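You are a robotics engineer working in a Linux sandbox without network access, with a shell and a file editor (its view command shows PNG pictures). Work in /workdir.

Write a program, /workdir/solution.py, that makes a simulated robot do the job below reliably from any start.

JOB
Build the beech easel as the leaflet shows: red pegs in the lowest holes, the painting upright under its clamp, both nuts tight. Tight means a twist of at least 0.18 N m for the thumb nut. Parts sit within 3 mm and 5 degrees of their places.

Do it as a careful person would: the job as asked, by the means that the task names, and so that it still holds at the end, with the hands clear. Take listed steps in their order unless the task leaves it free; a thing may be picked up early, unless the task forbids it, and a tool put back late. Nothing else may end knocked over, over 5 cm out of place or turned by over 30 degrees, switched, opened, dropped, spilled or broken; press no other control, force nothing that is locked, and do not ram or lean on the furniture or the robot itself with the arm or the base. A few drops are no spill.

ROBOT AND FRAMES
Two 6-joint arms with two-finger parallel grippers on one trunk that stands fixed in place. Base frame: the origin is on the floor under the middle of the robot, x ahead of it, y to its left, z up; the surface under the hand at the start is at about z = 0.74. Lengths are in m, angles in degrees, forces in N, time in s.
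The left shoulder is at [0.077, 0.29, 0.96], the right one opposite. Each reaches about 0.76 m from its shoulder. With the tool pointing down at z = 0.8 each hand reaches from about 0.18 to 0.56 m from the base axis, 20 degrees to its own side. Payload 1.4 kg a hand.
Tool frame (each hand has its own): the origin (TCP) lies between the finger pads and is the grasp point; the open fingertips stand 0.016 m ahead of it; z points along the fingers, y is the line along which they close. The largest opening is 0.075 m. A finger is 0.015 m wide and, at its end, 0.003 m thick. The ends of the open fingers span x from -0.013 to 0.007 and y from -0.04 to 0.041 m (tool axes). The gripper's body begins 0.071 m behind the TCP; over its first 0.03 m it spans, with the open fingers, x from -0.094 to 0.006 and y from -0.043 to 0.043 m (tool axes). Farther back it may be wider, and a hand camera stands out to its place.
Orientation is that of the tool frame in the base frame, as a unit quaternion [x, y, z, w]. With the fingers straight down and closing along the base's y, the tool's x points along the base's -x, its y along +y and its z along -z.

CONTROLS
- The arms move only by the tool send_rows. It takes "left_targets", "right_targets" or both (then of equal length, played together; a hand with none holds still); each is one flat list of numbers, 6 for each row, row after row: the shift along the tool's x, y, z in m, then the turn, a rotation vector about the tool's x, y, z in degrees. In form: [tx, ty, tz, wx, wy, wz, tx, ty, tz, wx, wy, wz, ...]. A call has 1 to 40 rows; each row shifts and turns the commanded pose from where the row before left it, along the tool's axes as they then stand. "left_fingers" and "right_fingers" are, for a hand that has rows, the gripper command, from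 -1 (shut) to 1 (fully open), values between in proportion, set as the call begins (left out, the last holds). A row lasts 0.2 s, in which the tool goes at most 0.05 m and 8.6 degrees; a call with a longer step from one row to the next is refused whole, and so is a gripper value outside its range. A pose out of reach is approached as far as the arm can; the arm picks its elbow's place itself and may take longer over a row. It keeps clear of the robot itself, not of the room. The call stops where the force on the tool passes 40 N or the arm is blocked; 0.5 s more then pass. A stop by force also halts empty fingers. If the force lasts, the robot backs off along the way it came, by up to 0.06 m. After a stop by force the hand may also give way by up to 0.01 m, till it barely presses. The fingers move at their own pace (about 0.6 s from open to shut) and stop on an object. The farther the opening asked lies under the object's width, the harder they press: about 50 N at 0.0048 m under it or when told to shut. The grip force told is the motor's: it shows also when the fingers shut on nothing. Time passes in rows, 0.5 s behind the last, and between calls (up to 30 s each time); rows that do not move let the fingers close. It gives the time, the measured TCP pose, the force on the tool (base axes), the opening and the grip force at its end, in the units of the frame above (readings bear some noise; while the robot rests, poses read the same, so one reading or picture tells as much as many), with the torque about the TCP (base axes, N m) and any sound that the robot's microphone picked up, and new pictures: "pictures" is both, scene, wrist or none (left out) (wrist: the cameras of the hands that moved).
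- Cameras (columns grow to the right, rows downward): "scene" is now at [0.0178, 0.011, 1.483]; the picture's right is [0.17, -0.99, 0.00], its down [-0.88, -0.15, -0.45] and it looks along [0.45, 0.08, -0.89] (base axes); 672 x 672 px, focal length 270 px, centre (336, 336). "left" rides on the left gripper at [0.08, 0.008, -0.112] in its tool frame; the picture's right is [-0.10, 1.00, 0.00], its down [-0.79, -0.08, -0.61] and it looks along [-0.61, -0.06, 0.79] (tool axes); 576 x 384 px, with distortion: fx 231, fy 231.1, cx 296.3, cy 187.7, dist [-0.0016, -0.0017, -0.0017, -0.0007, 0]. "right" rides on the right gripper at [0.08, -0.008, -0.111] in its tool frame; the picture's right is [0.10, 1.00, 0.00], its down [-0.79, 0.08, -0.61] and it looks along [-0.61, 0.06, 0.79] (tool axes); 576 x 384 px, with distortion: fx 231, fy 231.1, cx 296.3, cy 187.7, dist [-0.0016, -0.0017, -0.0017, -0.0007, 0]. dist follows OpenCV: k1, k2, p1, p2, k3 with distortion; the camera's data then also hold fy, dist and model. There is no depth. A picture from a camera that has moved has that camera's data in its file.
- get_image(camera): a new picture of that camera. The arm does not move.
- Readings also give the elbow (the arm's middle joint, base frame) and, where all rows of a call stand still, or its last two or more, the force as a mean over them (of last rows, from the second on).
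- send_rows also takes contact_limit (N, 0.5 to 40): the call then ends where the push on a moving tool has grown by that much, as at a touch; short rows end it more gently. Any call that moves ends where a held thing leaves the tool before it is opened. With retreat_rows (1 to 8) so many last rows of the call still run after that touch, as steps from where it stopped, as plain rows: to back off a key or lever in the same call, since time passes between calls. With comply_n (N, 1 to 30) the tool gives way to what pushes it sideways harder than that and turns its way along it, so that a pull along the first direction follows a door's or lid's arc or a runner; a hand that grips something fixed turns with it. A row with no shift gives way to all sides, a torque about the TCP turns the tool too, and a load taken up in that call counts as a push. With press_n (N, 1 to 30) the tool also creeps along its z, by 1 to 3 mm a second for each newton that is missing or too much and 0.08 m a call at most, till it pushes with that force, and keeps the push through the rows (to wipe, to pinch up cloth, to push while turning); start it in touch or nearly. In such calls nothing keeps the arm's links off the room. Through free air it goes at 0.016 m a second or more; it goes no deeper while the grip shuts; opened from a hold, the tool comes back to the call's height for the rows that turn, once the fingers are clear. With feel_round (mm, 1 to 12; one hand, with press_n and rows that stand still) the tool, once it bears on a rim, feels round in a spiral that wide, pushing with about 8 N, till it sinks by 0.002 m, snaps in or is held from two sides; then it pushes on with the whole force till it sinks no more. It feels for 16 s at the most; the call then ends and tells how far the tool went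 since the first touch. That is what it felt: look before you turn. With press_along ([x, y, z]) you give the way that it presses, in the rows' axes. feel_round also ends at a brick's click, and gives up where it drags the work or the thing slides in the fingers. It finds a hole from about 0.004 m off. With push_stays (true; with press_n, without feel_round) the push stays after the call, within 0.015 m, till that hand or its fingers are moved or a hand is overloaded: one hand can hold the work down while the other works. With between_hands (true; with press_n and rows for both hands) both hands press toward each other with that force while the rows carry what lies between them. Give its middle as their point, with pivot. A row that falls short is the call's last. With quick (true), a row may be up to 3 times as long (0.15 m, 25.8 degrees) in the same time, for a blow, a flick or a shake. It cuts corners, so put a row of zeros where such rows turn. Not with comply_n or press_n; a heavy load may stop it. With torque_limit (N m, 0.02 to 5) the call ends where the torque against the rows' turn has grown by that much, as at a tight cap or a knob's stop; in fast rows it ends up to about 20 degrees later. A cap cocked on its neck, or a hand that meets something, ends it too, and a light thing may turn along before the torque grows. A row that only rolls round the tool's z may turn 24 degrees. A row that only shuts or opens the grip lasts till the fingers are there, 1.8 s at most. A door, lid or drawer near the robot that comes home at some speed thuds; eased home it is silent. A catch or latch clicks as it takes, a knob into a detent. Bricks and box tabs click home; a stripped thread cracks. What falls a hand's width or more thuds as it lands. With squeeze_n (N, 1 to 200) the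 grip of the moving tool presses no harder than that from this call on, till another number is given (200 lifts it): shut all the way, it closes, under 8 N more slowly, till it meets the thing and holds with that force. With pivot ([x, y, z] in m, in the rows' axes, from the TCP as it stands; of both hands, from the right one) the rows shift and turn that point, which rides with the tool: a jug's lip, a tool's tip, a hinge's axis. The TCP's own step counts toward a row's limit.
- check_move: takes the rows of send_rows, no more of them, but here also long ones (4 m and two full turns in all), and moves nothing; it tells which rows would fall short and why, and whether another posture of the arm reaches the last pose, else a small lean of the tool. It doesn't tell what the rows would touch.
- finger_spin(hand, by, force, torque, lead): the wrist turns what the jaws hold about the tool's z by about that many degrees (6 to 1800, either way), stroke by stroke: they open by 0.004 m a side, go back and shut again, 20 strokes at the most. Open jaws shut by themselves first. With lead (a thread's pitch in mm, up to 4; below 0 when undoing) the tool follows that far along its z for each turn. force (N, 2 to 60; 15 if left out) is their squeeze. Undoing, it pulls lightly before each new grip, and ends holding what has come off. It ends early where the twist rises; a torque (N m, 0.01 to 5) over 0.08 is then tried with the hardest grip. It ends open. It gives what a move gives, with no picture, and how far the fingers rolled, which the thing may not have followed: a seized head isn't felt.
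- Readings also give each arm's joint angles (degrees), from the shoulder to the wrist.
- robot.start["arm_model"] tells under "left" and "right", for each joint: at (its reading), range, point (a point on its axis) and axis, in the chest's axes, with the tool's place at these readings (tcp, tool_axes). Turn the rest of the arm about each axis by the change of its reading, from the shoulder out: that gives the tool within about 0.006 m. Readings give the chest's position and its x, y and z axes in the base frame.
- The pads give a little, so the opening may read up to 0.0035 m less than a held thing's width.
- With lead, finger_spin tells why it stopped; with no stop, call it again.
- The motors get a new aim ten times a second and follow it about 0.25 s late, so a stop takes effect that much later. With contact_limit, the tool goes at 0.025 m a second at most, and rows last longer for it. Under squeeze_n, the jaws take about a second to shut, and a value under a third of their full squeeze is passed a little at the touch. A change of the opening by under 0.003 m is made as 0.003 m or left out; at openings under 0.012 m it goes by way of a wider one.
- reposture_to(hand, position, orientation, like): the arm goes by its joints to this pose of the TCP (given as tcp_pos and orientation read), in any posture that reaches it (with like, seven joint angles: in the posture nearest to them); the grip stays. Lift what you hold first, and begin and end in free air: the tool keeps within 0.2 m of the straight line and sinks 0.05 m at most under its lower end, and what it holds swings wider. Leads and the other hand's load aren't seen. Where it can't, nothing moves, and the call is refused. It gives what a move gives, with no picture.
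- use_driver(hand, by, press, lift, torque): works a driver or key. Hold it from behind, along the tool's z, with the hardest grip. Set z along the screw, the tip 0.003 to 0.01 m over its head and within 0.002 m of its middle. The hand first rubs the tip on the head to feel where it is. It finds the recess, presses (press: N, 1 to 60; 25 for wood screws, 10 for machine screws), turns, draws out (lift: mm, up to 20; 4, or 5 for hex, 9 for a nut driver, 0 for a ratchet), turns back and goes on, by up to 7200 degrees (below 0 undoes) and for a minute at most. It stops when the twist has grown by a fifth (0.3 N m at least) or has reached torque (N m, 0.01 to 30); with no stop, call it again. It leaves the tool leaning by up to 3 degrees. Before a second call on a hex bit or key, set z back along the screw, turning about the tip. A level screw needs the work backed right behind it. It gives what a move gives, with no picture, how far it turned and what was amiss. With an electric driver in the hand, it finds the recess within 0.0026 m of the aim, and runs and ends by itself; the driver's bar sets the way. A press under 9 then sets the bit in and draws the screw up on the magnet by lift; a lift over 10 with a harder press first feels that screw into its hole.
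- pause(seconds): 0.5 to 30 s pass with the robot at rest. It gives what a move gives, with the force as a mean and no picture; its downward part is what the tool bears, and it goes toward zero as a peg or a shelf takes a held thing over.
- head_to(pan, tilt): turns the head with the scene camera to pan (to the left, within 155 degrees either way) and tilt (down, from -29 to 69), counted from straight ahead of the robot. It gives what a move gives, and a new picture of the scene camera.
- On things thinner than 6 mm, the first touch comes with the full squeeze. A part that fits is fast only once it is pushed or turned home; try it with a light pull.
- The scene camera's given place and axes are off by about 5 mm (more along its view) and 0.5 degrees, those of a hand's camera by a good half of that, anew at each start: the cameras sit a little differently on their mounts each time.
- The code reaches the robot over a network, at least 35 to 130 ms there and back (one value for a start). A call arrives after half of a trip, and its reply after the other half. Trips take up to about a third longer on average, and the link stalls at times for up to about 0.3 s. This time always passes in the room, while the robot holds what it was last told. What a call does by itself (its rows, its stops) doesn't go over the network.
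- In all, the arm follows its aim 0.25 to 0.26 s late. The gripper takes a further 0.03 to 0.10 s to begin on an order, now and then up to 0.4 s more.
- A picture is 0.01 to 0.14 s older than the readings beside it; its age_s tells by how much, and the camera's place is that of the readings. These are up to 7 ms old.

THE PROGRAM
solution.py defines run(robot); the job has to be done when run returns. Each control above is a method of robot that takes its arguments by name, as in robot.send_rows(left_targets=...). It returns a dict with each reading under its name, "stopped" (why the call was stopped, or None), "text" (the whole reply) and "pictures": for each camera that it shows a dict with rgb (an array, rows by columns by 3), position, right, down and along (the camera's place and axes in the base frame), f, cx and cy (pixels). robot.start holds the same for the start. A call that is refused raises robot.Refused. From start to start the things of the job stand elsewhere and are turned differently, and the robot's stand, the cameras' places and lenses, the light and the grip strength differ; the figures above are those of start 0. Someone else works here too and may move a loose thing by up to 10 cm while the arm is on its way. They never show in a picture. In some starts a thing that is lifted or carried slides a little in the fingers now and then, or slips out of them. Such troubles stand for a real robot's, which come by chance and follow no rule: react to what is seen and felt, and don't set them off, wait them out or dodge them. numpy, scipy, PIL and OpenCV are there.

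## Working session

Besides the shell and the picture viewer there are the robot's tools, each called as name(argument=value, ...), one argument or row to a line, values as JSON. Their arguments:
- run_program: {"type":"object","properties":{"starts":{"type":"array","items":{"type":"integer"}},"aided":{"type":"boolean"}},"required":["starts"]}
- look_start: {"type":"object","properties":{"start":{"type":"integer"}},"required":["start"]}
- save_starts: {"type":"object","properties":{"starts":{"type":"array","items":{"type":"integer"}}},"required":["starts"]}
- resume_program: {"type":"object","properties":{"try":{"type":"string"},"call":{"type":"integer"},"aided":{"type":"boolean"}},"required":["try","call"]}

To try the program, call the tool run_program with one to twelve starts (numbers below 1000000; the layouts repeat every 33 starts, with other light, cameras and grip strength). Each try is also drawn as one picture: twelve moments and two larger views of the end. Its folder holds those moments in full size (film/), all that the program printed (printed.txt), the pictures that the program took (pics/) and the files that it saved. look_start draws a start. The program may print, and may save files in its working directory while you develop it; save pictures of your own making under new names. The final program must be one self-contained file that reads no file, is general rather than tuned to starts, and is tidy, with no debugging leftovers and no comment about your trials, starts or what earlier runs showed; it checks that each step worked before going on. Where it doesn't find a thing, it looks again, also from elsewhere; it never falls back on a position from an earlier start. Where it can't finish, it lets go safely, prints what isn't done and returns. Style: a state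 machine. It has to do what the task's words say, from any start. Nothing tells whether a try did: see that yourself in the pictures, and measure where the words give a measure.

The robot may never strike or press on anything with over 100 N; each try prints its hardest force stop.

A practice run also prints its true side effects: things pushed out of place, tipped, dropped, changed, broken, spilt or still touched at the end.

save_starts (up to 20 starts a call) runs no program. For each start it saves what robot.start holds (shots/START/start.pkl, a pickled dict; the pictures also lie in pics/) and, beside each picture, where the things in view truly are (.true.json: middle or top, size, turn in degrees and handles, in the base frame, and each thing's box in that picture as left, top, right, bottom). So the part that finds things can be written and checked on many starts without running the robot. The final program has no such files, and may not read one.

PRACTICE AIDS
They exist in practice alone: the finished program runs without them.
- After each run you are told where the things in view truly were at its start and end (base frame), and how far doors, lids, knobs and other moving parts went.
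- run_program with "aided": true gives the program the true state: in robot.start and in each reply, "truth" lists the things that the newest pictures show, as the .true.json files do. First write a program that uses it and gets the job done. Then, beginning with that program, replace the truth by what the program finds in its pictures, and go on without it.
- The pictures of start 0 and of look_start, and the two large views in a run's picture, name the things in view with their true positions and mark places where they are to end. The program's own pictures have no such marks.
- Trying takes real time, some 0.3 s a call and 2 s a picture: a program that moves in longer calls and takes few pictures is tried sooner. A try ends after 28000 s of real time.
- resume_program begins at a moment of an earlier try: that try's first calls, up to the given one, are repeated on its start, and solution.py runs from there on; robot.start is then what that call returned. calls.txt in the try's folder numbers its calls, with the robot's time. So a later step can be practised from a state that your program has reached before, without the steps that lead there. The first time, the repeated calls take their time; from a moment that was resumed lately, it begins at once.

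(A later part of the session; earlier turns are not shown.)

```bash
cd /workdir; cat dev/routes.py; cat dev/arms.py
```

```text
# ---------------------------------------------------------------- ways into the seats
# A tight joint is entered tilted: one corner is dipped in beside its place, slid to the wall, sunk and righted.
# Offsets from the seat are in mm and tilts are rotation vectors, both in the easel's axes.

X, Y, NIL = np.array([1.0, 0, 0]), np.array([0, 1.0, 0]), np.zeros(3)


@dataclass
class Step:
    """Where a corner is to go. Along `wall` it meets a wall on the way, which may yield with the whole easel.

    A fine step is checked by a look and set again; a dip is made by the shoulder alone, so that it stays in line.
    With `press` (N) the part bears on a rim and is wiped along it to the wall.
    """
    offset: np.ndarray
    tilt: np.ndarray = (0, 0, 0)
    wall: np.ndarray = (0, 0, 0)
    tries: int = 2
    press: float = 0.0
    fine: bool = False
    dip: bool = False


@dataclass
class Stage:
    """Steps of a corner, the first touching nothing, that are to take the part's mouths, or it alone, below a height."""
    corner: np.ndarray
    steps: list
    below: float
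    alone: bool = False


def hook(rim, width, toward, tilt, offset=NIL, lean=NIL, press=2.5, pull=2.5):
    """The steps that set the high edge of a tilted joint on the rim and wipe it on till it drops in at the wall."""
    dip, roll = width * abs(math.sin(math.radians(tilt))), np.cross(UP, toward * tilt)
    return [Step(offset - 4.5 * toward + UP * (rim + dip + 2), lean + roll),
            Step(offset + pull * toward + UP * (rim - 0.5), lean + roll, toward, press=press),
            Step(offset + toward + UP * (rim - 6), lean + 0.5 * roll, toward, tries=1)]


def foot_route(side):
    across = hook(28, 24, side * X, 8, 6 * Y, -9 * X) + [Step((0, 5.5, 20), -8 * X, tries=1)]
    along = hook(13.9, 29, -Y, -8)
    return [Stage(np.array([-12 * side, 38.7, 0]), across, 23.5), Stage(np.array([0, 38.7, 0]), along, 10.5)]


def rail_route(side):
    near = hook(24.5, 25, side * X, -7, -10 * Y)[:2] + [Step((side, -10, 19), -6.5 * side * Y, side * X, tries=1)]
    far = [Step((-4.5 * side, -9, 30.5), -6 * side * Y), Step((-4.5 * side, -9, 26), -5 * side * Y, tries=1),
           Step((3 * side, -9, 24), -5 * side * Y, side * X, press=1.5),
           Step((side, -9, 18), -side * Y, side * X, tries=1), Step((0, -8, 13), 1.5 * side * Y, tries=1)]
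    back = hook(12.2, 16, Y, 10, pull=4) + [Step((0, 0.5, 3), tries=1)]
    return [Stage(np.array([-43.4 * side, 0, 0]), near, 22.5, alone=True),
            Stage(np.array([68.6 * side, 0, 0]), far, 21.5, alone=True), Stage(np.array([0, -8, 12.3]), back, 8)]


def upright_route(x, y):
    tilt = np.cross(12 * x * X + 9 * y * Y, -UP)
    steps = [Step((-2.7 * x, -3 * y, 24), tilt), Step((-2.7 * x, -3 * y, 19.7), tilt, tries=3),
             Step((3 * x, -1.5 * y, 19.7), tilt, x * X), Step((1.2 * x, 4.5 * y, 19.5), tilt, y * Y),
             Step((3 * x, 2.5 * y, 16), 0.6 * tilt, x * X + y * Y), Step((1.5 * x, 1.5 * y, 11), 0.15 * tilt, tries=1)]
    return [Stage(np.array([6 * x, 9 * y, -21]), steps, 16.5)]


def peg_route(toward, aside=NIL):
    """The peg keeps advancing, so that it stays in touch while the easel gives way and centres itself on it."""
    tilt = np.cross(24 * toward, Y)
    steps = [Step(aside - 3.3 * toward - 24 * Y, tilt, tries=4, fine=True), Step(aside - 3.3 * toward - 19 * Y, tilt),
             Step(aside - toward - 17.3 * Y, tilt, tries=1), Step(aside + 1.2 * toward - 16.3 * Y, tilt, tries=1),
             Step(1.2 * toward - 14.5 * Y, 0.55 * tilt, tries=1), Step(0.5 * toward - 11.5 * Y, 0.1 * tilt, tries=1)]
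    return [Stage(22 * Y + 3.7 * toward, steps, 17)]


def nut_route(aside):
    return [Stage(NIL, [Step(aside + 12.2 * UP, tries=4, fine=True), Step(aside + 4 * UP, dip=True)], 7.6)]


HOME = {'painting': Step((1.2, 5, 0), 2 * X), 'clamp': Step((0, -1.5, 0))}


def straight_route(kind):
    way, rim, aside = kind.way_in, kind.entry / MM, HOME.get(kind.name, Step(NIL)).offset * X
    ledges = [(rim, 14), (rim - 21.8, 9)] if kind.name in ('ledge', 'clamp') else [(rim, min(rim, 8))]
    return [Stage(kind.mouth / MM, [Step(aside - way * (top + 2.5), tries=4, fine=kind.name == 'painting'),
                                    Step(aside - way * (top - depth), tries=1)], top - 0.55 * depth) for top, depth in ledges]


@functools.cache
def routes_of(name, seat):
    """The routes into a seat, each a list of stages."""
    signs = list(itertools.product((1, -1), repeat=2))
    if name == 'foot':
        return [foot_route(side) for side in (1, -1)]
    if name == 'dipper rail':
        return [rail_route(side) for side in (1, -1)]
    if name == 'upright':
        return [upright_route(*sign) for sign in signs]
    if name == 'peg':
        return [peg_route(UP, aside * X) for aside in (0, 1, -1)] + [peg_route(X), peg_route(-X)]
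    if name == 'nut':
        return [nut_route(aside) for aside in (NIL, NIL, *apply(rz(np.array([0, 120, 240, 60, 180, 300])), 1.2 * X))]
    return [straight_route(KINDS[name])]


def displacement(seat, corner, step):
    """The motion, in the easel's frame, from a seat to a step of a route."""
    tilt = about(apply(seat, corner * MM), twisted(np.r_[NIL, np.radians(step.tilt)]))
    return at(np.array(step.offset) * MM) @ tilt


@functools.cache
def tilts_of(name, seat):
    """For each route into a seat, the motions to those of its steps that differ in tilt; for a nut, a long stroke."""
    T = KINDS[name].seats[seat]
    if name == 'nut':
        return [about(T[:3, 3], rz(np.arange(-90, -161, -35)))]
    return [np.array(list({tuple(np.round(np.divide(step.tilt, 8))): displacement(T, stage.corner, step)
                           for stage in route[::-1] for step in stage.steps[::-1]}.values())[::-1])
            for route in routes_of(name, seat)]

# ---------------------------------------------------------------- moving the arms
# Moves are planned in true joint angles. The aim that is sent leads each joint by what its friction holds it back.

def eased(count):
    share = np.arange(1, count + 1) / count
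    return share - 0.8 * np.sin(2 * math.pi * share) / (2 * math.pi)


def within(axes, shift_mm, turn_degrees):
    """A tolerance along and about the axes of a pose."""
    return np.kron(np.eye(2), axes[:3, :3].T) / spread(shift_mm, turn_degrees)[:, None]


class Arms:
    ROW = np.array([0.046, 8.0])
    SAG = np.array([0.0, -0.13, -0.17, 0.0, 0.0, 0.0])
    SCATTER = np.array([0.11, 0.28, 0.24, 0.11, 0.08, 0.08])
    LEAST_STEP = np.array([0.18, 0.5, 0.4, 0.13, 0.11, 0.11])
    STIFFNESS = np.array([50.0, 60.0, 80.0, 20.0, 10.0, 10.0])

    def __init__(self, robot, world):
        self.robot, self.world = robot, world
        self.aim = {hand: world.tools[hand].readings for hand in HANDS}
        self.learned = {hand: np.zeros((2, 6)) for hand in HANDS}

    def call(self, control, **arguments):
        try:
            reply = getattr(self.robot, control)(**arguments)
        except self.robot.Refused as refusal:
            raise Trouble(f'{control} was refused: {refusal}') from refusal
        self.world.read(reply)
        return reply

    def readings(self, hand):
        return self.world.tools[hand].readings

    def send(self, hand, aims, opening=None, pictures='none', **options):
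        """Plays aims (in the readings' angles) as rows and gives the last reply."""
        poses = [fk(hand, self.aim[hand])]
        for aim in np.clip(aims, LIMITS[:, 0] + 0.7, LIMITS[:, 1] - 0.7):
            for count in itertools.count(1):
                P = fk(hand, np.linspace(self.aim[hand], aim, count + 1))
                if (np.transpose(gap(P[:-1], P[1:])) <= self.ROW).all():
                    break
            poses += list(P[1:])
            self.aim[hand] = aim
        rows = twist(np.array(poses[:-1]), np.array(poses[1:])) * np.repeat([1, math.degrees(1)], 3)
        if opening is not None:
            options[hand + '_fingers'] = float(np.clip(2 * opening / FULL_OPENING - 1, -1, 1))
        for first in range(0, len(rows), 40):
            options[hand + '_targets'] = np.round(rows[first:first + 40], 9).ravel().tolist()
            reply = self.call('send_rows', pictures=pictures if first + 40 >= len(rows) else 'none', **options)
            if reply['stopped'] or 'out of reach' in reply['text'] and np.abs(rows).max() > 1e-6:
                self.aim[hand] = self.readings(hand)
                raise Trouble(f'the {hand} arm stopped: {reply["stopped"] or "out of reach"}')
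        return reply

    @staticmethod
    def friction(q):
        return np.array([0.5, 1.15 + 0.96 * math.sin(math.radians(q[1])), 1.05, 1.22, 1.14, 0.82])

    def lead(self, hand, way):
        """The aims that take the joints through true angles; where they end, and which way each moved last."""
        way = np.asarray(way) - self.world.tools[hand].offset()
        if not (np.abs(way - np.clip(way, *LIMITS.T)) < 3).all():
            raise Trouble(f'the {hand} arm cannot reach there')
        place, sense, aims = self.readings(hand), np.zeros(6, int), []
        self.learned[hand] *= math.exp(-norm(way[-1] - place) / 80)
        for q in way:
            moves = np.abs(q - place) > 0.1
            sense, place = np.where(moves, np.sign(q - place).astype(int), sense), np.where(moves, q, place)
            aims.append(place + self.SAG + sense * (self.friction(q) + self.learned[hand][sense.clip(0), range(6)]))
        return aims, place, sense

    def follow(self, hand, way, rest=2, learn=True, **options):
        """Goes through true joint angles, one set a row, and rests there."""
        start, learned, (aims, place, sense) = self.readings(hand), self.learned[hand], self.lead(hand, way)
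        reply = self.send(hand, aims + [aims[-1]] * rest + [place + self.SAG], **options)
        if learn:
            short = sense * (place - self.readings(hand))
            learned[sense.clip(0), range(6)] += np.where(np.abs(self.readings(hand) - start) > 0.15, 0.6, 0.4) * short
            np.clip(learned, -0.5 * self.friction(place), 0.8 * self.friction(place), out=learned)
        return reply

    def levers(self, hand, point):
        """What one degree of each joint does at a point that rides with the tool, as twists (6x6)."""
        J = joint_twists(hand, self.world.tools[hand].angles())
        J[:3] += np.cross(J[3:].T, point).T
        return J * math.radians(1)

    def nudge(self, hand, pose, tolerance, point):
        """The small move of a few joints that best brings the tool to a pose, or None if there is no gain.

        The tolerance is a matrix that turns an error (a twist about the point, in the base's axes) into a cost.
        """
        tool = self.world.tools[hand]
        J = tolerance @ self.levers(hand, point)
        wanted = tolerance @ twist(SAME, inv(at(point)) @ pose @ inv(tool.pose()) @ at(point))
        options = [(wanted @ wanted - 1.0, None)]
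        for count in range(1, 7):
            for joints in map(list, itertools.combinations(range(6), count)):
                change = np.zeros(6)
                change[joints] = np.linalg.lstsq(J[:, joints], wanted, rcond=None)[0]
                change = np.sign(change) * np.maximum(np.abs(change), self.LEAST_STEP)
                cost = np.square(J @ change - wanted).sum() + np.square(J * self.SCATTER)[:, joints].sum()
                options.append((cost, change))
        return min(options, key=lambda option: option[0])[1]

    def settle(self, hand, pose, tolerance, point=None, tries=4, **options):
        """Nudges the tool toward a pose until it is near enough, or so many times."""
        tool = self.world.tools[hand]
        for _ in range(tries):
            if gap(tool.pose(), pose)[1] > 3.5:
                self.glide(hand, pose, stride=0.003, swing=1.2, learn=False, **options)
                continue
            change = self.nudge(hand, pose, tolerance, pose[:3, 3] if point is None else point)
            if change is None:
                break
            count = math.ceil(np.abs(change).max() / 0.8)
            self.follow(hand, tool.angles() + np.outer(steps(0, count, 1)[1:] / count, change), rest=3, **options)

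    def dip(self, hand, point, depth, **options):
        """Lowers a point that rides with the tool by turning the shoulder alone."""
        change = np.eye(6)[1] * -depth / self.levers(hand, point)[2, 1]
        way = self.world.tools[hand].angles() + np.outer(steps(0, 1, 0.2)[1:], change)
        return self.follow(hand, way, rest=3, learn=False, **options)

    def glide(self, hand, *poses, stride=0.02, swing=6.0, **options):
        """Goes straight through true tool poses."""
        ends = (self.world.tools[hand].pose(),) + poses
        return self.follow(hand, ik(hand, np.vstack([line(A, B, stride, swing) for A, B in zip(ends, ends[1:])])), **options)

    def beyond(self, hand, q, force, point=None):
        """By how much the joints have to aim beyond their places to push with a force at a point or the TCP."""
        point = fk(hand, q)[:3, 3] if point is None else point
        return np.degrees(np.r_[force, np.cross(point, force)] @ joint_twists(hand, q) / self.STIFFNESS)

    def lean(self, hand, pose, point, force, **options):
        """Goes straight to a pose and on by as much as it takes to push with a force at a point."""
        tool = self.world.tools[hand]
        way = ik(hand, line(tool.pose(), pose, min(max(gap(tool.pose(), pose)[0] / 4, 0.001), 0.005), 1.0))
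        return self.follow(hand, way + self.beyond(hand, tool.angles(), force, point) * eased(len(way))[:, None], learn=False, **options)

    def wipe(self, hand, way, point, press, along, beyond_goal):
        """Goes a way while bearing on a rim, then pushes along it ever harder until the point is at its goal.

        If the point has not dropped by then, the shoulder sinks while the other joints keep pushing.
        """
        q, down = way[-1], -np.sign(self.levers(hand, point)[2, 1])
        bearing = self.beyond(hand, q, -press * UP, point)
        self.send(hand, self.lead(hand, way)[0] + bearing * np.minimum(np.arange(len(way)) / 4, 1)[:, None])
        for _ in range(9):
            if beyond_goal() @ along > -0.5 * MM:
                break
            self.send(hand, [self.aim[hand] + self.beyond(hand, q, 0.8 * along, point)])
        if beyond_goal()[2] > -2.5 * MM:
            sunk = self.readings(hand) + self.SAG + bearing + down * (self.friction(q) + 0.2)
            self.send(hand, np.linspace(self.aim[hand], np.where(np.arange(6) == 1, sunk, self.aim[hand]), 4)[1:])

    def travel(self, hand, space, goal, **options):
        """Goes round the obstacles to true joint angles, more slowly with a part in the hand."""
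        tool, pace = self.world.tools[hand], self.ROW * ((0.5, 0.85) if self.world.held(hand) else (1, 1))
        path = space.path(tool.angles(), goal, tool.offset()) if np.isfinite(goal).all() else None
        if path is None:
            raise Trouble(f'no free way for the {hand} arm')
        way = []
        for a, b in zip(path, path[1:]):
            P = fk(hand, np.linspace(a, b, 11))
            length = np.sum(gap(P[:-1], P[1:]), axis=1) / pace
            way += list(a + (b - a) * eased(int(1.8 * length.max()) + 2)[:, None])
        return self.follow(hand, way, **options)

    def relax(self, hand, **options):
        """Stops pushing: the aim comes back to where the joints are."""
        return self.send(hand, np.linspace(self.aim[hand], self.readings(hand) + self.SAG, 4)[1:], **options)

    def grip(self, hand, opening, **options):
        return self.send(hand, [self.aim[hand]] * 2, opening, **options)

    def rebase(self, hand):
        """Makes the aim exactly known again, unless the arms are too close together for that."""
        aim = self.readings(hand) + self.SAG
        T = fk(hand, aim)
        with contextlib.suppress(Trouble):
            self.call('reposture_to', hand=hand, position=T[:3, 3].tolist(),
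                      orientation=Rotation.from_matrix(T[:3, :3]).as_quat().tolist(), like=np.insert(aim, 2, 0).tolist())
            self.aim[hand] = aim
```

```bash
cd /workdir; sed -n 1,330p dev/planner.py
```

```text
# ---------------------------------------------------------------- what to move next, and how

@dataclass
class Move:
    """One part taken by one hand and put in a seat (target in the easel's frame) or on the table.

    The closing fingers turn the part by `swing`. A part that is out of reach is raked nearer instead;
    one that lies on the wrong side is let go tilted, so that it tips over; a hauled one takes the easel along.
    """
    cost: float
    part: Part
    hand: str
    grasp: Grasps
    slack: tuple
    swing: np.ndarray
    target: np.ndarray
    seat: int = None
    raked: bool = False
    tipped: bool = False
    hauled: bool = False
    origin: np.ndarray = None
    watched: bool = False
    braced: bool = False
    misses: int = 0
    retakes: int = 0
    strokes: int = 0
    turned: float = 0.0
    loaded: int = 0
    cramped: int = 0
    tight: bool = False
    tried: list = field(default_factory=list)
    shunned: list = field(default_factory=list)

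    def purpose(self):
        verb = 'rake' if self.raked else 'tip' if self.tipped else 'move' if self.seat is None else 'fit'
        return 'haul the easel back' if self.hauled else f'{verb} the {self.part.kind.name}'


def cheapest(moves):
    return min(filter(None, moves), key=lambda move: move.cost, default=None)


def parked(hand):
    side = SIDE[hand]
    return ik(hand, at(SHOULDER[hand] * [1, 1, 0]) @ rz(70 * side) @ shift(0.24, 0, 1.0) @ DOWN)


def lookouts(hand):
    """Joint angles from which a hand's camera sees a good piece of the table."""
    poses = [at(SHOULDER[hand] * [1, 1, 0]) @ rz(azimuth * SIDE[hand]) @ shift(radius, 0, 0.92) @ ry(pitch) @ DOWN
             for radius, pitch in ((0.27, 8), (0.42, -5)) for azimuth in (-45, -15, 15, 40)]
    return ik(hand, np.array(poses + [poses[2] @ rz(90 * SIDE[hand])]))


def risk(cost):
    """One step that is very hard weighs more than several that are somewhat hard."""
    return cost + 0.05 * np.square(cost)


def best_few(cost, count, within=3.0):
    """Some of the cheap options, the cheapest first."""
    order = np.argsort(cost)[:(cost < cost.min(initial=1e6) + within).sum()]
    return order[np.unique((np.linspace(0, 1, count) ** 2 * (len(order) - 1)).astype(int))] if len(order) else order


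class Planner:
    FOOTPRINT = np.array([[[-100, 100], [-14, 14], [0, 60]], [[-85, 85], [-123, 30], [0, 60]],
                          [[-26, 26], [-169, -123], [0, 60]]]) * MM
    SLACKS = np.array([0.028, 0.016, 0.009])
    ELBOW_ROOM = 0.03
    LIFT = 0.035
    DETOUR, DEAD_END = 1.5, 30.0

    def __init__(self, world):
        self.world, self.site, self.failed, self.hauls = world, None, [], 0

    def easel(self):
        return self.site if self.world.sill.seat is None else self.world.sill.pose()

    def offset(self, hand):
        return self.world.tools[hand].offset()

    def loose(self, kind=None):
        return [part for part in self.world.parts if part.loose() and kind in (None, part.kind)]

    def open_seats(self, kind):
        taken = [part.seat for part in self.world.parts if part.kind is kind]
        return [seat for seat in range(len(kind.seats)) if seat not in taken]

    def next_kind(self):
        return next(filter(self.open_seats, ORDER), None)

    def obstacles(self, without=()):
        obstacles = Obstacles()
        obstacles.boxes += self.world.furniture.boxes
        for part in self.world.parts:
            if part.found and part not in without and not isinstance(part.parent, Tool):
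                obstacles.add_part(part.kind, part.pose(), part)
        return obstacles

    def obstacles_then(self, kind, without=()):
        """The obstacles as they will be when it is the turn of a kind of part."""
        earlier = ORDER[:ORDER.index(kind)]
        obstacles = self.obstacles([part for part in self.loose() if part.kind in earlier] + list(without))
        for other in earlier:
            for seat in self.open_seats(other):
                obstacles.add_part(other, self.easel() @ other.seats[seat])
        return obstacles

    def room(self, hand, poses, width, obstacles, slacks=SLACKS):
        """The cost of the room that arm and hand have along some ways (n, k, 4, 4), and the best opening."""
        q, other = ik(hand, poses), whole_arm(OTHER[hand], parked(OTHER[hand]))
        cost = np.full((len(slacks), len(poses)), np.inf)
        for k, w in itertools.product(range(len(slacks)), np.unique(width)):
            which = (width == w) & (cost.min(0) > 0.3 * k)
            if which.any():
                space = Space(hand, min(w + slacks[k], FULL_OPENING), obstacles, other=other)
                room = space.clearance(q[which].reshape(-1, 6), 2.0).reshape(which.sum(), -1).min(1)
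                cost[k, which] = room_cost(room) + 0.3 * k
        return cost.min(0), slacks[cost.argmin(0)]

    def ways(self, T, grasps):
        """The tool's poses on the way to a part on the table, at it, and lifted."""
        grip = T @ grasps.poses
        return np.stack([grip @ shift(z=-grasps.overlap - 0.012), grip, shift(z=self.LIFT) @ grip], -3)

    def swings(self, part, grasps):
        """The turns (in its frame) that a part may make as it is gripped, with their costs: none first, then some."""
        kind, T = part.kind, part.pose()
        if kind.round and abs(T[2, 2]) > 0.5:
            yield kind.spins[:, None] @ np.tile(SAME, (len(grasps.cost), 1, 1)), 0.0
            return
        others, balls = self.obstacles([part]), part_balls(kind, 0.02)
        for angles in ([0], [-10, 10], [-20, 20], [-35, 35])[:4 if kind.name == 'peg' else 3]:
            poses = about((T @ grasps.poses)[:, :3, 3], rz(np.array(angles))[:, None]) @ T
            room = others.clearance(carried(poses.reshape(-1, 4, 4), balls)).reshape(poses.shape[:2]) if any(angles) else FAR
            yield inv(T) @ poses, np.where(room > 0.003, angles[-1] / 4, np.inf)

    def picks(self, part, hand, obstacles):
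        """For each grasp of a loose part: its cost, the opening, and how the part swings."""
        T = part.pose()
        grasps = grasps_of(part.kind.name, upward_axis(T))
        for swings, cost in self.swings(part, grasps):
            ways = self.ways(T @ swings, grasps)
            cost, slack = cost + reach_cost(hand, ways, self.offset(hand)), np.zeros(ways.shape[:2])
            which = np.isfinite(cost)
            if which.any():
                room, slack[which] = self.room(hand, ways[which][:, :2], grasps.width[np.nonzero(which)[1]], obstacles)
                cost[which] += room
            for failed_hand, tool in self.failed:
                distance, angle = gap(ways[:, :, 1], tool)
                cost += (failed_hand == hand) * (1.0 * (distance < 0.08) + 2.0 * ((distance < 0.015) & (angle < 12)))
            if np.isfinite(cost).any():
                break
        best = cost.argmin(0), np.arange(len(grasps.cost))
        return cost[best], slack[best], swings[best]

    def arm_cost(self, kind, seat, hand, easel, poses):
        """How hard it is for an arm to follow the ways (n, k, 4, 4) of some fittings, and one of the routes."""
        ways, offset = easel @ poses, self.offset(hand)
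        tilted = np.min([reach_cost(hand, easel @ (moves @ poses[:, 2:3]), offset) for moves in tilts_of(kind.name, seat)], 0)
        if kind.name == 'nut':
            tilted = np.minimum(tilted, 3)
        return np.maximum(reach_cost(hand, ways, offset), tilted) + span_cost(hand, ways[..., 2, :, :]) * (kind.entry > 0)

    def fits(self, kind, up, seat, hand, obstacles, count=200):
        """The fittings that an arm can do where the easel is, with their costs."""
        fittings, easel = fittings_of(kind.name, up, seat, hand), self.easel()
        cost = fittings.cost + self.arm_cost(kind, seat, hand, easel, fittings.poses)
        room, order = np.full(len(cost), np.inf), np.argsort(cost)[:np.isfinite(cost).sum()]
        for first in range(0, len(order), count):
            which = order[first:first + count]
            width = grasps_of(kind.name, up).width[fittings.grasp[which]]
            ways = easel @ fittings.poses[which]
            room[which] = self.room(hand, ways, width, obstacles, self.SLACKS[1:])[0] + body_cost(hand, ways[:, 2])
            if np.isfinite(room).any() or first > 200:
                break
        return fittings, cost + room

    def pokes(self, kind, seat, hand, obstacles):
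        """The tool's poses (easel's frame) in which an arm can push a part home where the easel is, with their costs."""
        ways, cost = pokes_of(kind.name, seat, hand)
        cost = cost + reach_cost(hand, self.easel() @ ways, self.offset(hand))
        some = np.argsort(cost)[:min(200, np.isfinite(cost).sum())]
        if not len(some):
            return ways[:1, 1], np.full(1, np.inf)
        room = self.room(hand, self.easel() @ ways[some, :1], np.zeros(len(some)), obstacles, np.zeros(1))[0]
        return ways[some, 1], cost[some] + room + body_cost(hand, self.easel() @ ways[some, 1])

    # -------- where the easel is built

    def choose_site(self):
        """Finds where the easel is best built: every seat within easy reach, few loose parts in the way."""
        x, y, yaw = [a.ravel() for a in np.meshgrid(np.arange(0.25, 0.56, 0.01), np.arange(-0.42, 0.43, 0.02),
                                                    np.arange(0, 360, 10.0))]
        sites = shift(x, y, TABLE_Z) @ rz(yaw) @ shift(y=-POSTS_Y * MM)
        outline = apply(sites, np.vstack([corners(box.ravel()) for box in self.FOOTPRINT]))
        sites = sites[self.world.table_room(outline).min(1) > 0.018]
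        fetch = {(kind, hand): self.fetch_cost(kind, hand) for kind in ORDER for hand in HANDS}
        cost = sum(np.minimum(*[risk(self.rough_fit(kind, seat, hand, sites)) + fetch[kind, hand] for hand in HANDS])
                   for kind in ORDER for seat in range(len(kind.seats)))
        cost += sum(np.minimum(*[risk(self.rough_poke(seat, hand, sites)) for hand in HANDS]) for seat in (0, 1))
        sites, cost = sites[np.argsort(cost)[:1500]], np.sort(cost)[:1500]
        area = Obstacles().add(SAME, self.FOOTPRINT)
        crowding = sum(0.4 * (area.clearance(carried(inv(sites) @ part.pose(), part_balls(part.kind, 0.03))) < self.ELBOW_ROOM)
                       for part in self.world.parts[1:])
        afar = np.maximum(*[norm(apply(sites, Y * POSTS_Y * MM)[:, :2] - SHOULDER[hand][:2]) for hand in HANDS])
        crowding += np.square(np.maximum(afar - 0.64, 0) / 0.08)
        rated = []
        for k in np.argsort(cost + crowding):
            if all(np.dot(gap(sites[k], site), [30, 0.06]) > 1 for _, site in rated):
                self.site = sites[k]
                rated.append(((self.site_cost(fetch) + cost[k]) / 2 + crowding[k], self.site))
            if np.isfinite([total for total, _ in rated]).sum() > 7 or len(rated) > 60:
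                break
        total, site = min(rated, key=lambda rating: rating[0], default=(np.inf, None))
        self.site = site if np.isfinite(total) else None
        return self.site is not None

    def fetch_cost(self, kind, hand):
        """The cost of having the other hand pass on those parts of a kind that lie too far off."""
        far = [self.picks(part, hand, self.obstacles(self.loose()))[0].min() > 3 for part in self.loose(kind)]
        return np.mean(far) * (4.0 if kind is self.world.sill.kind else 0.5)

    def rough_fit(self, kind, seat, hand, sites):
        fittings = fittings_of(kind.name, upward_axis(kind.rest), seat, hand)
        some = best_few(fittings.cost, 60, 5.0)
        ways, cost = fittings.poses[some], fittings.cost[some]
        return self.tabled(hand, sites, ways[:, 2], lambda easel: self.arm_cost(kind, seat, hand, easel, ways) + cost)

    def rough_poke(self, seat, hand, sites):
        ways, cost = pokes_of('peg', seat, hand)
        return self.tabled(hand, sites, ways[:, 1], lambda easel: reach_cost(hand, easel @ ways, self.offset(hand)) + cost)

    @staticmethod
    def tabled(hand, sites, poses, costs):
        """The least cost of working in one of some poses at many sites, allowing for a little drift.

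        The arm's share comes from a table by distance and turn as seen from the shoulder.
        """
        shoulder, distances, turns = SHOULDER[hand] * [1, 1, 0], np.arange(0.16, 0.67, 0.02), np.arange(-180, 181, 10.0)
        grid = at(shoulder) @ shift(distances[:, None], 0, TABLE_Z) @ rz(turns) @ shift(y=-POSTS_Y * MM)
        table = RegularGridInterpolator((distances, turns), np.minimum(costs(grid[:, :, None, None]), 20), 'linear', False, 20)
        posts = apply(sites, Y * POSTS_Y * MM) - shoulder
        turn = (heading(sites[:, :3, 0]) - heading(posts) + 180) % 360 - 180
        ahead, index = np.unique(np.round(shift(y=-sites[:, 1, 3]) @ sites, 6), axis=0, return_inverse=True)
        body = body_cost(hand, (ahead[:, None] @ poses).reshape(-1, 4, 4)).reshape(len(ahead), -1)[index.ravel()]
        here, *drifted = [(table((norm(posts[:, :2]) + out, np.clip(turn + round, -180, 180))) + body).min(1)
                          for out, round in ((0, 0), (-0.016, 0), (0.016, 0), (0, -5), (0, 5))]
        return (here + np.max(drifted, 0)) / 2

    def site_cost(self, fetch):
        obstacles = self.obstacles_then(ORDER[-1], self.loose())
        total = sum(min(risk(self.pokes(KINDS['peg'], seat, hand, obstacles)[1].min()) for hand in HANDS) for seat in (0, 1))
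        for kind in sorted(ORDER, key=lambda kind: kind.name not in ('peg', 'ledge', 'upright')):
            obstacles = self.obstacles_then(kind, self.loose())
            for seat in range(len(kind.seats)) if np.isfinite(total) else ():
                total += min(risk(self.fits(kind, upward_axis(kind.rest), seat, hand, obstacles, 25)[1].min(initial=np.inf))
                             + fetch[kind, hand] for hand in HANDS)
        return total

    def may_go_home(self, distance, angle):
        """Whether the easel has drifted from its site by more than so much, and the site is free."""
        area = Obstacles().add(self.site, self.FOOTPRINT)
        room = min([FAR] + [area.clearance(carried(part.pose()[None], part_balls(part.kind)))[0] for part in self.loose()])
        return (np.array(gap(self.site, self.easel())) > (distance, angle)).any() and room > 0.012

    def way_home(self, hand):
        """The tool's pose that takes the easel, held by a part, back to its site; None if that is needless or not free."""
        now = self.world.tools[hand].pose()
        home = self.site @ inv(self.easel()) @ now
        return home if self.may_go_home(0.008, 3) and reach_cost(hand, line(now, home, 0.01), self.offset(hand)) < 8 else None

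    def haul(self, urgent=False):
        """A move that takes the easel by its dipper rail, if it has drifted far from its site; or None."""
        rail, moves = next(part for part in self.world.parts if part.kind.name == 'dipper rail'), []
        unsteady = self.open_seats(KINDS['clamp']) and not self.open_seats(KINDS['painting'])
        if unsteady or not (rail.sure and self.hauls < 6 + 3 * urgent and self.may_go_home(*((0.009, 3.5) if urgent else (0.025, 7)))):
            return None
        grasps = grasps_of(rail.kind.name, upward_axis(rail.pose()))
        grip = rail.pose() @ grasps.poses
        ways = np.stack([grip @ shift(z=-grasps.overlap - 0.012), grip, self.site @ inv(self.easel()) @ grip], 1)
        for hand in HANDS:
            cost = grasps.cost + reach_cost(hand, ways, self.offset(hand))
            some = best_few(cost, 60, 6.0)
            if len(some):
                room, slack = self.room(hand, ways[some, :2], grasps.width[some], self.obstacles(), self.SLACKS[1:])
                total, k = cost[some] + room, (cost[some] + room).argmin()
                move = Move(total[k], rail, hand, grasps[some[k]], (slack[k], slack[k]), SAME, rail.nominal, rail.seat, hauled=True)
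                moves += [move] * int(move.cost < 10)
        self.hauls += bool(moves)
        return cheapest(moves)

    # -------- where the free hand looks on from

    def vantage(self, hand, points, busy, blind, elevations=(12, 24, 36, 50)):
        """Joint angles from which a hand's camera sees some points well, and from another side than the other does.

        Along `blind`, if that is a direction, the other camera tells nothing.
        """
        world = self.world
        azimuth, elevation, away, roll = [a.ravel() for a in np.meshgrid(
            np.arange(0, 360, 12.0), elevations, (0.17, 0.2, 0.24, 0.29, 0.35, 0.42), (-70, -35, 0, 35, 70))]
        eyes = at(points.mean(0)) @ rz(azimuth) @ rx(90 + elevation) @ shift(z=-away) @ rz(roll) @ rx(-18)
        q = ik(hand, eyes @ inv(world.cameras[hand].local()))
        keep = joint_margin(q - self.offset(hand)) > 5
        q, eyes = q[keep], eyes[keep, :3, 3]
        things = [thing[:2] for thing in world.scenery()]

        def sharpness(eye):
            sight = points - eye
            clear = cast(things, eye, unit(sight))[0] > norm(sight) - 0.002
            on_way = eye + sight[:, None] * np.linspace(0, 1, 12)[:, None]
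            clear &= Space.apart(np.pad(on_way, ((0, 0), (0, 0), (0, 1))), limbs) > 0.01
            across = np.eye(3) - 0.98 * unit(sight)[:, :, None] * unit(sight)[:, None]
            return across * (np.where(clear, 1, 0.15) / np.square(norm(sight)))[:, None, None]

        limbs = arm_balls(link_frames(OTHER[hand], world.tools[OTHER[hand]].angles()))
        sighted = np.eye(3) - 0.95 * np.outer(blind, blind)
        first = sighted @ sharpness(world.cameras[OTHER[hand]].pose()[:3, 3]) @ sighted
        free = Space(hand, world.opening[hand], self.obstacles(), other=busy).clearance(q) > 0.022
        doubt = [np.trace(np.linalg.inv(first + sharpness(eye)), axis1=1, axis2=2).sum()
                 * (1 + (norm(eye - world.cameras[hand].pose()[:3, 3]) < 0.06)) for eye in eyes[free]]
        return q[free][np.argmin(doubt)] if doubt else None

    # -------- the next move

    def next_move(self, kind):
        """The next move toward filling a seat of this kind, or None."""
```

```bash
cd /workdir; sed -n 330,600p dev/planner.py
```

```text
        """The next move toward filling a seat of this kind, or None."""
        for part in filter(self.intrudes, self.loose()):
            move = self.aside(part) or self.unblock(part)
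            if move:
                return move
        parts = self.loose(kind)
        for part in filter(Part.overturned, parts):
            move = self.tip(part) or self.unblock(part)
            if move:
                return move
        ideal, balls = min((self.ideal(part) for part in parts), key=lambda option: option[0])
        direct, hauled = cheapest(map(self.direct, parts)), self.haul(True) if ideal > 12 else None
        if hauled or direct and direct.cost < ideal + 2 * self.DETOUR or ideal == np.inf and not any(map(Part.overturned, parts)):
            return hauled or direct
        move = cheapest([direct] + [self.aside(part) for part in parts])
        if not move or move.cost > ideal + 4 * self.DETOUR:
            cleared = self.clear(balls, parts)
            move = cleared or (move if move and move.cost < self.DEAD_END else cheapest(map(self.unblock, parts)) or move)
        return move

    def intrudes(self, part):
        """Whether a loose part lies where the easel is to stand, or so near that it could not be taken later."""
        balls = carried(part.pose()[None], part_balls(part.kind))
        if part is self.world.sill or not self.open_seats(KINDS['upright']):
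            return False
        if Obstacles().add(self.easel(), self.FOOTPRINT).clearance(balls)[0] < self.ELBOW_ROOM - 0.01:
            return True
        if Obstacles().add(self.easel(), self.FOOTPRINT + [-0.06, 0.06]).clearance(balls)[0] >= FAR:
            return False
        now, later = self.obstacles([p for p in self.loose() if p is not part]), self.obstacles_then(part.kind, [p for p in self.loose() if p is not part])
        return (all(self.picks(part, hand, later)[0].min() > 4 for hand in HANDS)
                and any(self.picks(part, hand, now)[0].min() < 2.5 for hand in HANDS))

    def ideal(self, part):
        """The least cost of fitting a part if no loose part were in the way, and the room that this takes."""
        kind, up, best = part.kind, upward_axis(part.pose()), (np.inf, None)
        for hand, seat in itertools.product(HANDS, self.open_seats(kind)):
            fittings, cost = self.fits(kind, up, seat, hand, self.obstacles(self.loose()), 25)
            if cost.min(initial=np.inf) < best[0]:
                best = cost.min(), self.swept(hand, self.easel() @ fittings.poses[cost.argmin()])
        return best

    @staticmethod
    def swept(hand, poses):
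        return carried(poses, hand_balls(hand, 0.05)).reshape(-1, 4)

    def clear(self, balls, kept):
        """A move that takes some loose part out of the room that the hand needs."""
        blockers = [] if balls is None else self.obstacles(kept).touched(balls[None], 0.008)
        return cheapest(self.aside(part, balls) for part in blockers if part in self.loose())

    def unblock(self, part):
        """A move that makes a part easier to take: a neighbour is put aside, or it is raked nearer."""
        T, fixed = part.pose(), self.obstacles([other for other in self.loose() if other is not part])
        grasps, moves = grasps_of(part.kind.name, upward_axis(T)), []
        for hand in HANDS:
            cost, _, swings = self.picks(part, hand, fixed)
            blocked = (self.picks(part, hand, self.obstacles())[0] + grasps.cost).min() > (cost + grasps.cost).min() + 1.5
            for k in best_few(cost + grasps.cost, 3) if blocked and not any(moves) else ():
                moves.append(self.clear(self.swept(hand, self.ways(T @ swings[k], grasps[k])), [part]))
        return cheapest(moves) or self.rake(part)

    def direct(self, part):
        """The cheapest move of a part straight into a seat, or None."""
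        kind, up, moves = part.kind, upward_axis(part.pose()), []
        for hand in HANDS:
            pick, slack, swings = self.picks(part, hand, self.obstacles())
            for seat in self.open_seats(kind) if np.isfinite(pick).any() else ():
                fittings, cost = self.fits(kind, up, seat, hand, self.obstacles([part]))
                total = cost + pick[fittings.grasp]
                if np.isfinite(total).any():
                    k = total.argmin()
                    g = fittings.grasp[k]
                    moves.append(Move(total[k], part, hand, grasps_of(kind.name, up)[g], (slack[g], fittings.slack[k]), swings[g],
                                      kind.seats[seat] @ kind.spins[fittings.spin[k]], seat))
        return cheapest(moves)

    def anew(self, move):
        """The same move for a part that is already in its seat, with the best grasp for where the easel now stands."""
        part, kind, up, moves = move.part, move.part.kind, upward_axis(move.part.kind.rest), []
        for hand in HANDS:
            fittings, cost = self.fits(kind, up, move.seat, hand, self.obstacles([part]))
            if np.isfinite(cost).any():
                k = cost.argmin()
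                moves.append(replace(move, cost=cost[k], hand=hand, grasp=grasps_of(kind.name, up)[fittings.grasp[k]],
                                     slack=(0, fittings.slack[k]), target=kind.seats[move.seat] @ kind.spins[fittings.spin[k]]))
        best = cheapest(moves) or move
        part.fix(part.parent, at(part.local()[:3, 3] - move.target[:3, 3]) @ best.target, part.play())
        return replace(best, slack=(best.slack[1],) * 2, swing=SAME, watched=False, misses=0)

    def free_places(self, part, up, avoid=None):
        """Poses on the table where a part could be laid with an axis up, and how crowded each is."""
        kind = part.kind
        x, y, yaw = [a.ravel() for a in np.meshgrid(np.arange(0.22, 0.58, 0.025), np.arange(-0.58, 0.59, 0.025),
                                                    np.arange(0, 360, 90.0 if kind.round and abs(up[2]) == 1 else 20.0))]
        places = shift(x, y) @ rz(yaw) @ resting(kind, up)
        edge = self.edge_room(kind, places)
        places, edge = places[edge > 0.002], edge[edge > 0.002]
        balls = carried(places, part_balls(kind, 0.025))
        room = self.obstacles([part]).clearance(balls)
        if part is not self.world.sill:
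            room = np.minimum(room, Obstacles().add(self.easel(), self.FOOTPRINT).clearance(balls) - self.ELBOW_ROOM + 0.012)
        keep = room > 0.009
        if avoid is not None and keep.any():
            low = avoid[avoid[:, 2] - avoid[:, 3] < balls[0, :, 2].max() + 0.02]
            low = low[np.argsort(-low[:, 3])]
            low = np.vstack([low[np.unique(np.round(low[:, :3] / 0.012), axis=0, return_index=True)[1]], avoid[:1]])
            keep[keep] = Obstacles().add_part(kind, SAME).clearance(carried(inv(places[keep]), low)) > 0.018
        short = np.maximum([(0.038 - room) / 0.016, (0.016 - room) / 0.0025, (0.015 - edge) / 0.005], 0)
        return places[keep], np.square(short).sum(0)[keep]

    def edge_room(self, kind, poses):
        """How far within the table's edges a part lies at some poses."""
        return self.world.table_room(apply(poses, corners(np.c_[kind.shape.lo, kind.shape.hi].ravel()))).min(-1)

    def put_down(self, move):
        """A free place on the table for a held part, away from those that did not work, or None."""
        part, hand = move.part, move.hand
        places, crowding = self.free_places(part, upward_axis(move.origin))
        ways = self.ways(places, move.grasp)
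        cost = reach_cost(hand, ways, self.offset(hand)) + crowding + 5 * norm(places[:, :3, 3] - move.origin[:3, 3])
        cost += sum(5.0 * (norm(places[:, :3, 3] - T[:3, 3]) < 0.06) for T in move.shunned)
        some = np.argsort(cost)[:min(150, np.isfinite(cost).sum())]
        if len(some):
            cost = cost[some] + self.room(hand, ways[some], np.full(len(some), move.grasp.width), self.obstacles(), self.SLACKS[1:2])[0]
            return places[some[cost.argmin()]] if np.isfinite(cost).any() else None

    def onward(self, part, places, obstacles):
        """For places on the table and each hand: some ways to take the part from there to a seat, costed by reach."""
        kind, up = part.kind, upward_axis(part.pose())
        grasps, options = grasps_of(kind.name, up), []
        spins = kind.spins[::3] if kind.round else SAME[None]
        for hand in HANDS:
            by_grasp = np.full(len(grasps.cost), np.inf)
            for seat in self.open_seats(kind):
                fittings, cost = self.fits(kind, up, seat, hand, obstacles, 80)
                np.minimum.at(by_grasp, fittings.grasp, cost)
            some = best_few(by_grasp, 12)
            if len(some):
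                ways = self.ways((places[:, None] @ spins)[:, :, None], grasps[some]).reshape(len(places), -1, 3, 4, 4)
                cost = reach_cost(hand, ways, self.offset(hand)) + np.tile(by_grasp[some], len(spins))
                options.append((hand, ways, np.tile(grasps.width[some], len(spins)), cost))
        return options

    def aside(self, part, avoid=None):
        """A move to a free place on the table, costed together with the best move from there into a seat."""
        kind, T = part.kind, part.pose()
        if part.moves >= 5:
            return None
        grasps, (places, crowding) = grasps_of(kind.name, upward_axis(T)), self.free_places(part, upward_axis(T), avoid)
        others, later, lay = self.obstacles([part]), self.obstacles_then(kind, [part]), []
        for hand in HANDS:
            pick, slack, swings = self.picks(part, hand, self.obstacles())
            some = best_few(pick + grasps.cost, 14)
            if len(some) and len(places):
                cost = reach_cost(hand, self.ways(places[:, None], grasps[some]), self.offset(hand)) + pick[some] + grasps.cost[some]
                lay.append((hand, grasps[some], slack[some], swings[some], 0.3 * cost))
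        there = np.min([cost.min(1) for *_, cost in lay] + [np.full(len(places), np.inf)], 0)
        keep = np.nonzero(np.isfinite(there))[0]
        if not len(keep):
            return None
        places, there = places[keep], there[keep]
        distance, angle = gap(places, T)
        toll = self.DETOUR * (1 + part.moves) + crowding[keep] + distance + self.DEAD_END * ((distance < 0.015) & (angle < 15))
        onward = self.onward(part, places, later)
        halfway = self.DEAD_END + 30 * norm(places[:, :2, 3] - [0.38, self.easel()[1, 3] / 2])
        hope = toll + there + np.min([cost.min(1) for *_, cost in onward] + [halfway], 0)
        best = None
        for n, i in enumerate(np.argsort(hope)[:300]):
            if best and (best.cost < hope[i] + 0.5 or n > 40 and best.cost < self.DEAD_END):
                break
            then = halfway[i]
            for hand, ways, width, cost in onward:
                which = np.isfinite(cost[i])
                if which.any():
                    then = min(then, (cost[i, which] + self.room(hand, ways[i, which], width[which], later)[0]).min())
            for hand, chosen, slack, swings, cost in lay:
                which = np.nonzero(np.isfinite(cost[keep[i]]))[0]
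                if len(which) and toll[i] + there[i] + then < (best.cost if best else np.inf):
                    room, release = self.room(hand, self.ways(places[i], chosen[which]), chosen.width[which], others, self.SLACKS[1:])
                    total = toll[i] + cost[keep[i], which] + room + then
                    k, g = total.argmin(), which[total.argmin()]
                    if np.isfinite(total[k]):
                        best = cheapest([best, Move(total[k], part, hand, chosen[g], (slack[g], release[k]), swings[g], places[i])])
        return best

    def tip(self, part):
        """A move that gives an overturned part a quarter turn toward its usual way up, or None."""
        kind, T, moves = part.kind, part.pose(), []
        up, usual = np.array(upward_axis(T)), np.array(upward_axis(kind.rest))
        grasps, others = grasps_of(kind.name, tuple(up)), self.obstacles([part])
        goals = [usual] if up @ usual == 0 else [np.array(way) for way in ways_up(kind) if up @ way == 0]
        picks = {hand: self.picks(part, hand, self.obstacles()) for hand in HANDS}
        for goal, tilt in itertools.product(goals, (0, 10, 20) if kind.round else (0, 28)):
            places, crowding = self.free_places(part, unit(goal + up * math.tan(math.radians(tilt))))
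            toll = crowding + norm(places[:, :3, 3] - T[:3, 3]) + 4 * norm(places[:, :2, 3] - [0.38, T[1, 3] / 2])
            for (hand, (pick, slack, swings)), height in itertools.product(picks.items(), (0.002, 0.007, 0.012, 0.018)):
                some = np.nonzero(np.isfinite(pick))[0]
                if len(some) and len(places) and part.moves < 8:
                    room = hand_room(hand, shift(z=height) @ places[0] @ grasps.poses[some], grasps.width[some], Obstacles())[0]
                    first = room_cost(room) + pick[some] + 0.3 * grasps.cost[some] + height / 0.004 + tilt / 30
                    some, first = some[best_few(first, 10)], first[best_few(first, 10)]
                    ways = self.ways(shift(z=height) @ places[:, None], grasps[some])
                    cost = reach_cost(hand, ways, self.offset(hand)) + first + toll[:, None]
                    i, k = np.unravel_index(np.argsort(cost, None)[:min(40, np.isfinite(cost).sum())], cost.shape)
                    if len(i):
                        cost = cost[i, k] + self.room(hand, ways[i, k], grasps.width[some[k]], others, self.SLACKS[2:])[0]
                        place, g = shift(z=height) @ places[i[cost.argmin()]], some[k[cost.argmin()]]
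                        move = Move(cost.min(), part, hand, grasps[g], (slack[g], self.SLACKS[2]), swings[g], place, tipped=True)
                        moves += [move] * int(cost.min() < np.inf)
        return cheapest(moves)

    def poke(self, part):
        """A move that pushes a seated part home with the shut fingers, or None."""
        seat, moves = part.kind.seats[part.seat], []
        for hand in HANDS:
            poses, cost = self.pokes(part.kind, part.seat, hand, self.obstacles([part]))
            grasp = Grasps(inv(seat) @ poses[cost.argmin()], 0.0, 0.008, 0.0)
            moves += [Move(cost.min(), part, hand, grasp, (0, 0), SAME, seat, part.seat)] * int(cost.min() < np.inf)
        return cheapest(moves)

    def brace(self, hand, x, busy):
        """The tool's pose (easel's frame) in which the shut fingers press the sill down near some x, or None."""
        tools = fingertips(-UP, np.r_[0:360:20.0], (35, 45, 55, 65, 80), np.r_[0:360:30.0])[0]
        along = np.repeat([-85, -28, 0, 28, 85], len(tools)) * MM
        poses = shift(along, 0.002, 0.028) @ np.tile(tools, (5, 1, 1))
        ways = self.easel() @ shift(z=np.array([0.03, 0.01])) @ poses[:, None]
        cost = reach_cost(hand, ways, self.offset(hand)) + np.square((along - x) / 0.05)
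        some = np.nonzero(np.isfinite(cost))[0]
        if len(some):
            room = Space(hand, 0.0, self.obstacles(), other=busy).clearance(ik(hand, ways[some]).reshape(-1, 6), 2.0)
            cost[some] += room_cost(room.reshape(-1, 2).min(1) - 0.003) + body_cost(hand, ways[some, 1])
        return poses[cost.argmin()] if cost.min() < np.inf else None

    def rake(self, part):
        """A move that lays the shut fingers over a lying part and draws it nearer, or out from under the robot; or None."""
        T, kind, moves = part.pose(), part.kind, []
        flat = at(part.middle() * [1, 1, 0]) @ rz(heading(T[:3, int(abs(T[2, 0]) > 0.7)]))
        others, balls, outward = self.obstacles([part]), part_balls(kind, 0.02), flat[0, 3] < 0.22
        turn, pitch, roll = [a.ravel() for a in (np.meshgrid((-25, 0, 25), (38, 48, 58), np.arange(0, 360, 30)) if outward else
                                                 np.meshgrid(0, (20, 30, 38, 45, 50), (0, -60, 60, -90, 90)))]
        if part.moves >= 5 or outward and not part.shy:
            return None
        for hand, axes, pull in itertools.product(HANDS, flat @ rz(np.arange(0, 360, 45 if kind.round else 90)), (0.03, 0.05, 0.09)):
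            back = at(-pull * axes[:3, 0])
            away = axes[:2, 0] if outward else flat[:2, 3] - SHOULDER[hand][:2]
            far, half, top = apply(inv(axes) @ T, corners(np.c_[kind.shape.lo, kind.shape.hi].ravel())).max(0)
            gain = min(back[0, 3], 0.05) if outward else norm(away) - norm(away + back[:2, 3])
            risky = self.edge_room(kind, back @ T) < min(0.008, self.edge_room(kind, T)) or (back @ flat)[0, 3] < (0.2 if outward else 0.23)
            if gain < 0.4 * pull or risky or top > TABLE_Z + 0.04:
                continue
            far = kind.shape.hi[0] if kind.round and abs(T[2, 2]) > 0.9 else far
            blocked = others.clearance(carried(line(T, back @ T, 0.01), balls)).min() < 0.003
            for reach, toll in ((far + 0.014, 0), (far + 0.006, 1), (0.0, 3))[:3 if far > 0.02 else 2]:
                tip = at(apply(axes, (reach, 0, top + 0.004))) @ rz(heading(away) + turn)
                tools = tip @ ry(-pitch) @ DOWN @ rz(roll) @ shift(z=-0.016)
                ways = np.stack([tools @ shift(z=-0.02), shift(z=-0.008) @ tools, back @ tools, shift(z=0.03) @ back @ tools], 1)
                cost = 0.3 * reach_cost(hand, ways, self.offset(hand)) + pitch / 25 + np.abs(turn) / 25
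                cost += toll + 5 * blocked - 40 * gain + 0.05 / half
                which = np.nonzero(np.isfinite(cost))[0]
                if len(which):
                    cost = cost[which] + self.room(hand, ways[which], np.zeros(len(which)), others, np.zeros(1))[0]
                    grasp = Grasps(inv(T) @ tools[which[cost.argmin()]], 0.0, 0.008, 0.0)
                    moves += [Move(cost.min(), part, hand, grasp, (0, 0), SAME, back @ T, raked=True)] * int(cost.min() < np.inf)
        return cheapest(moves)
```

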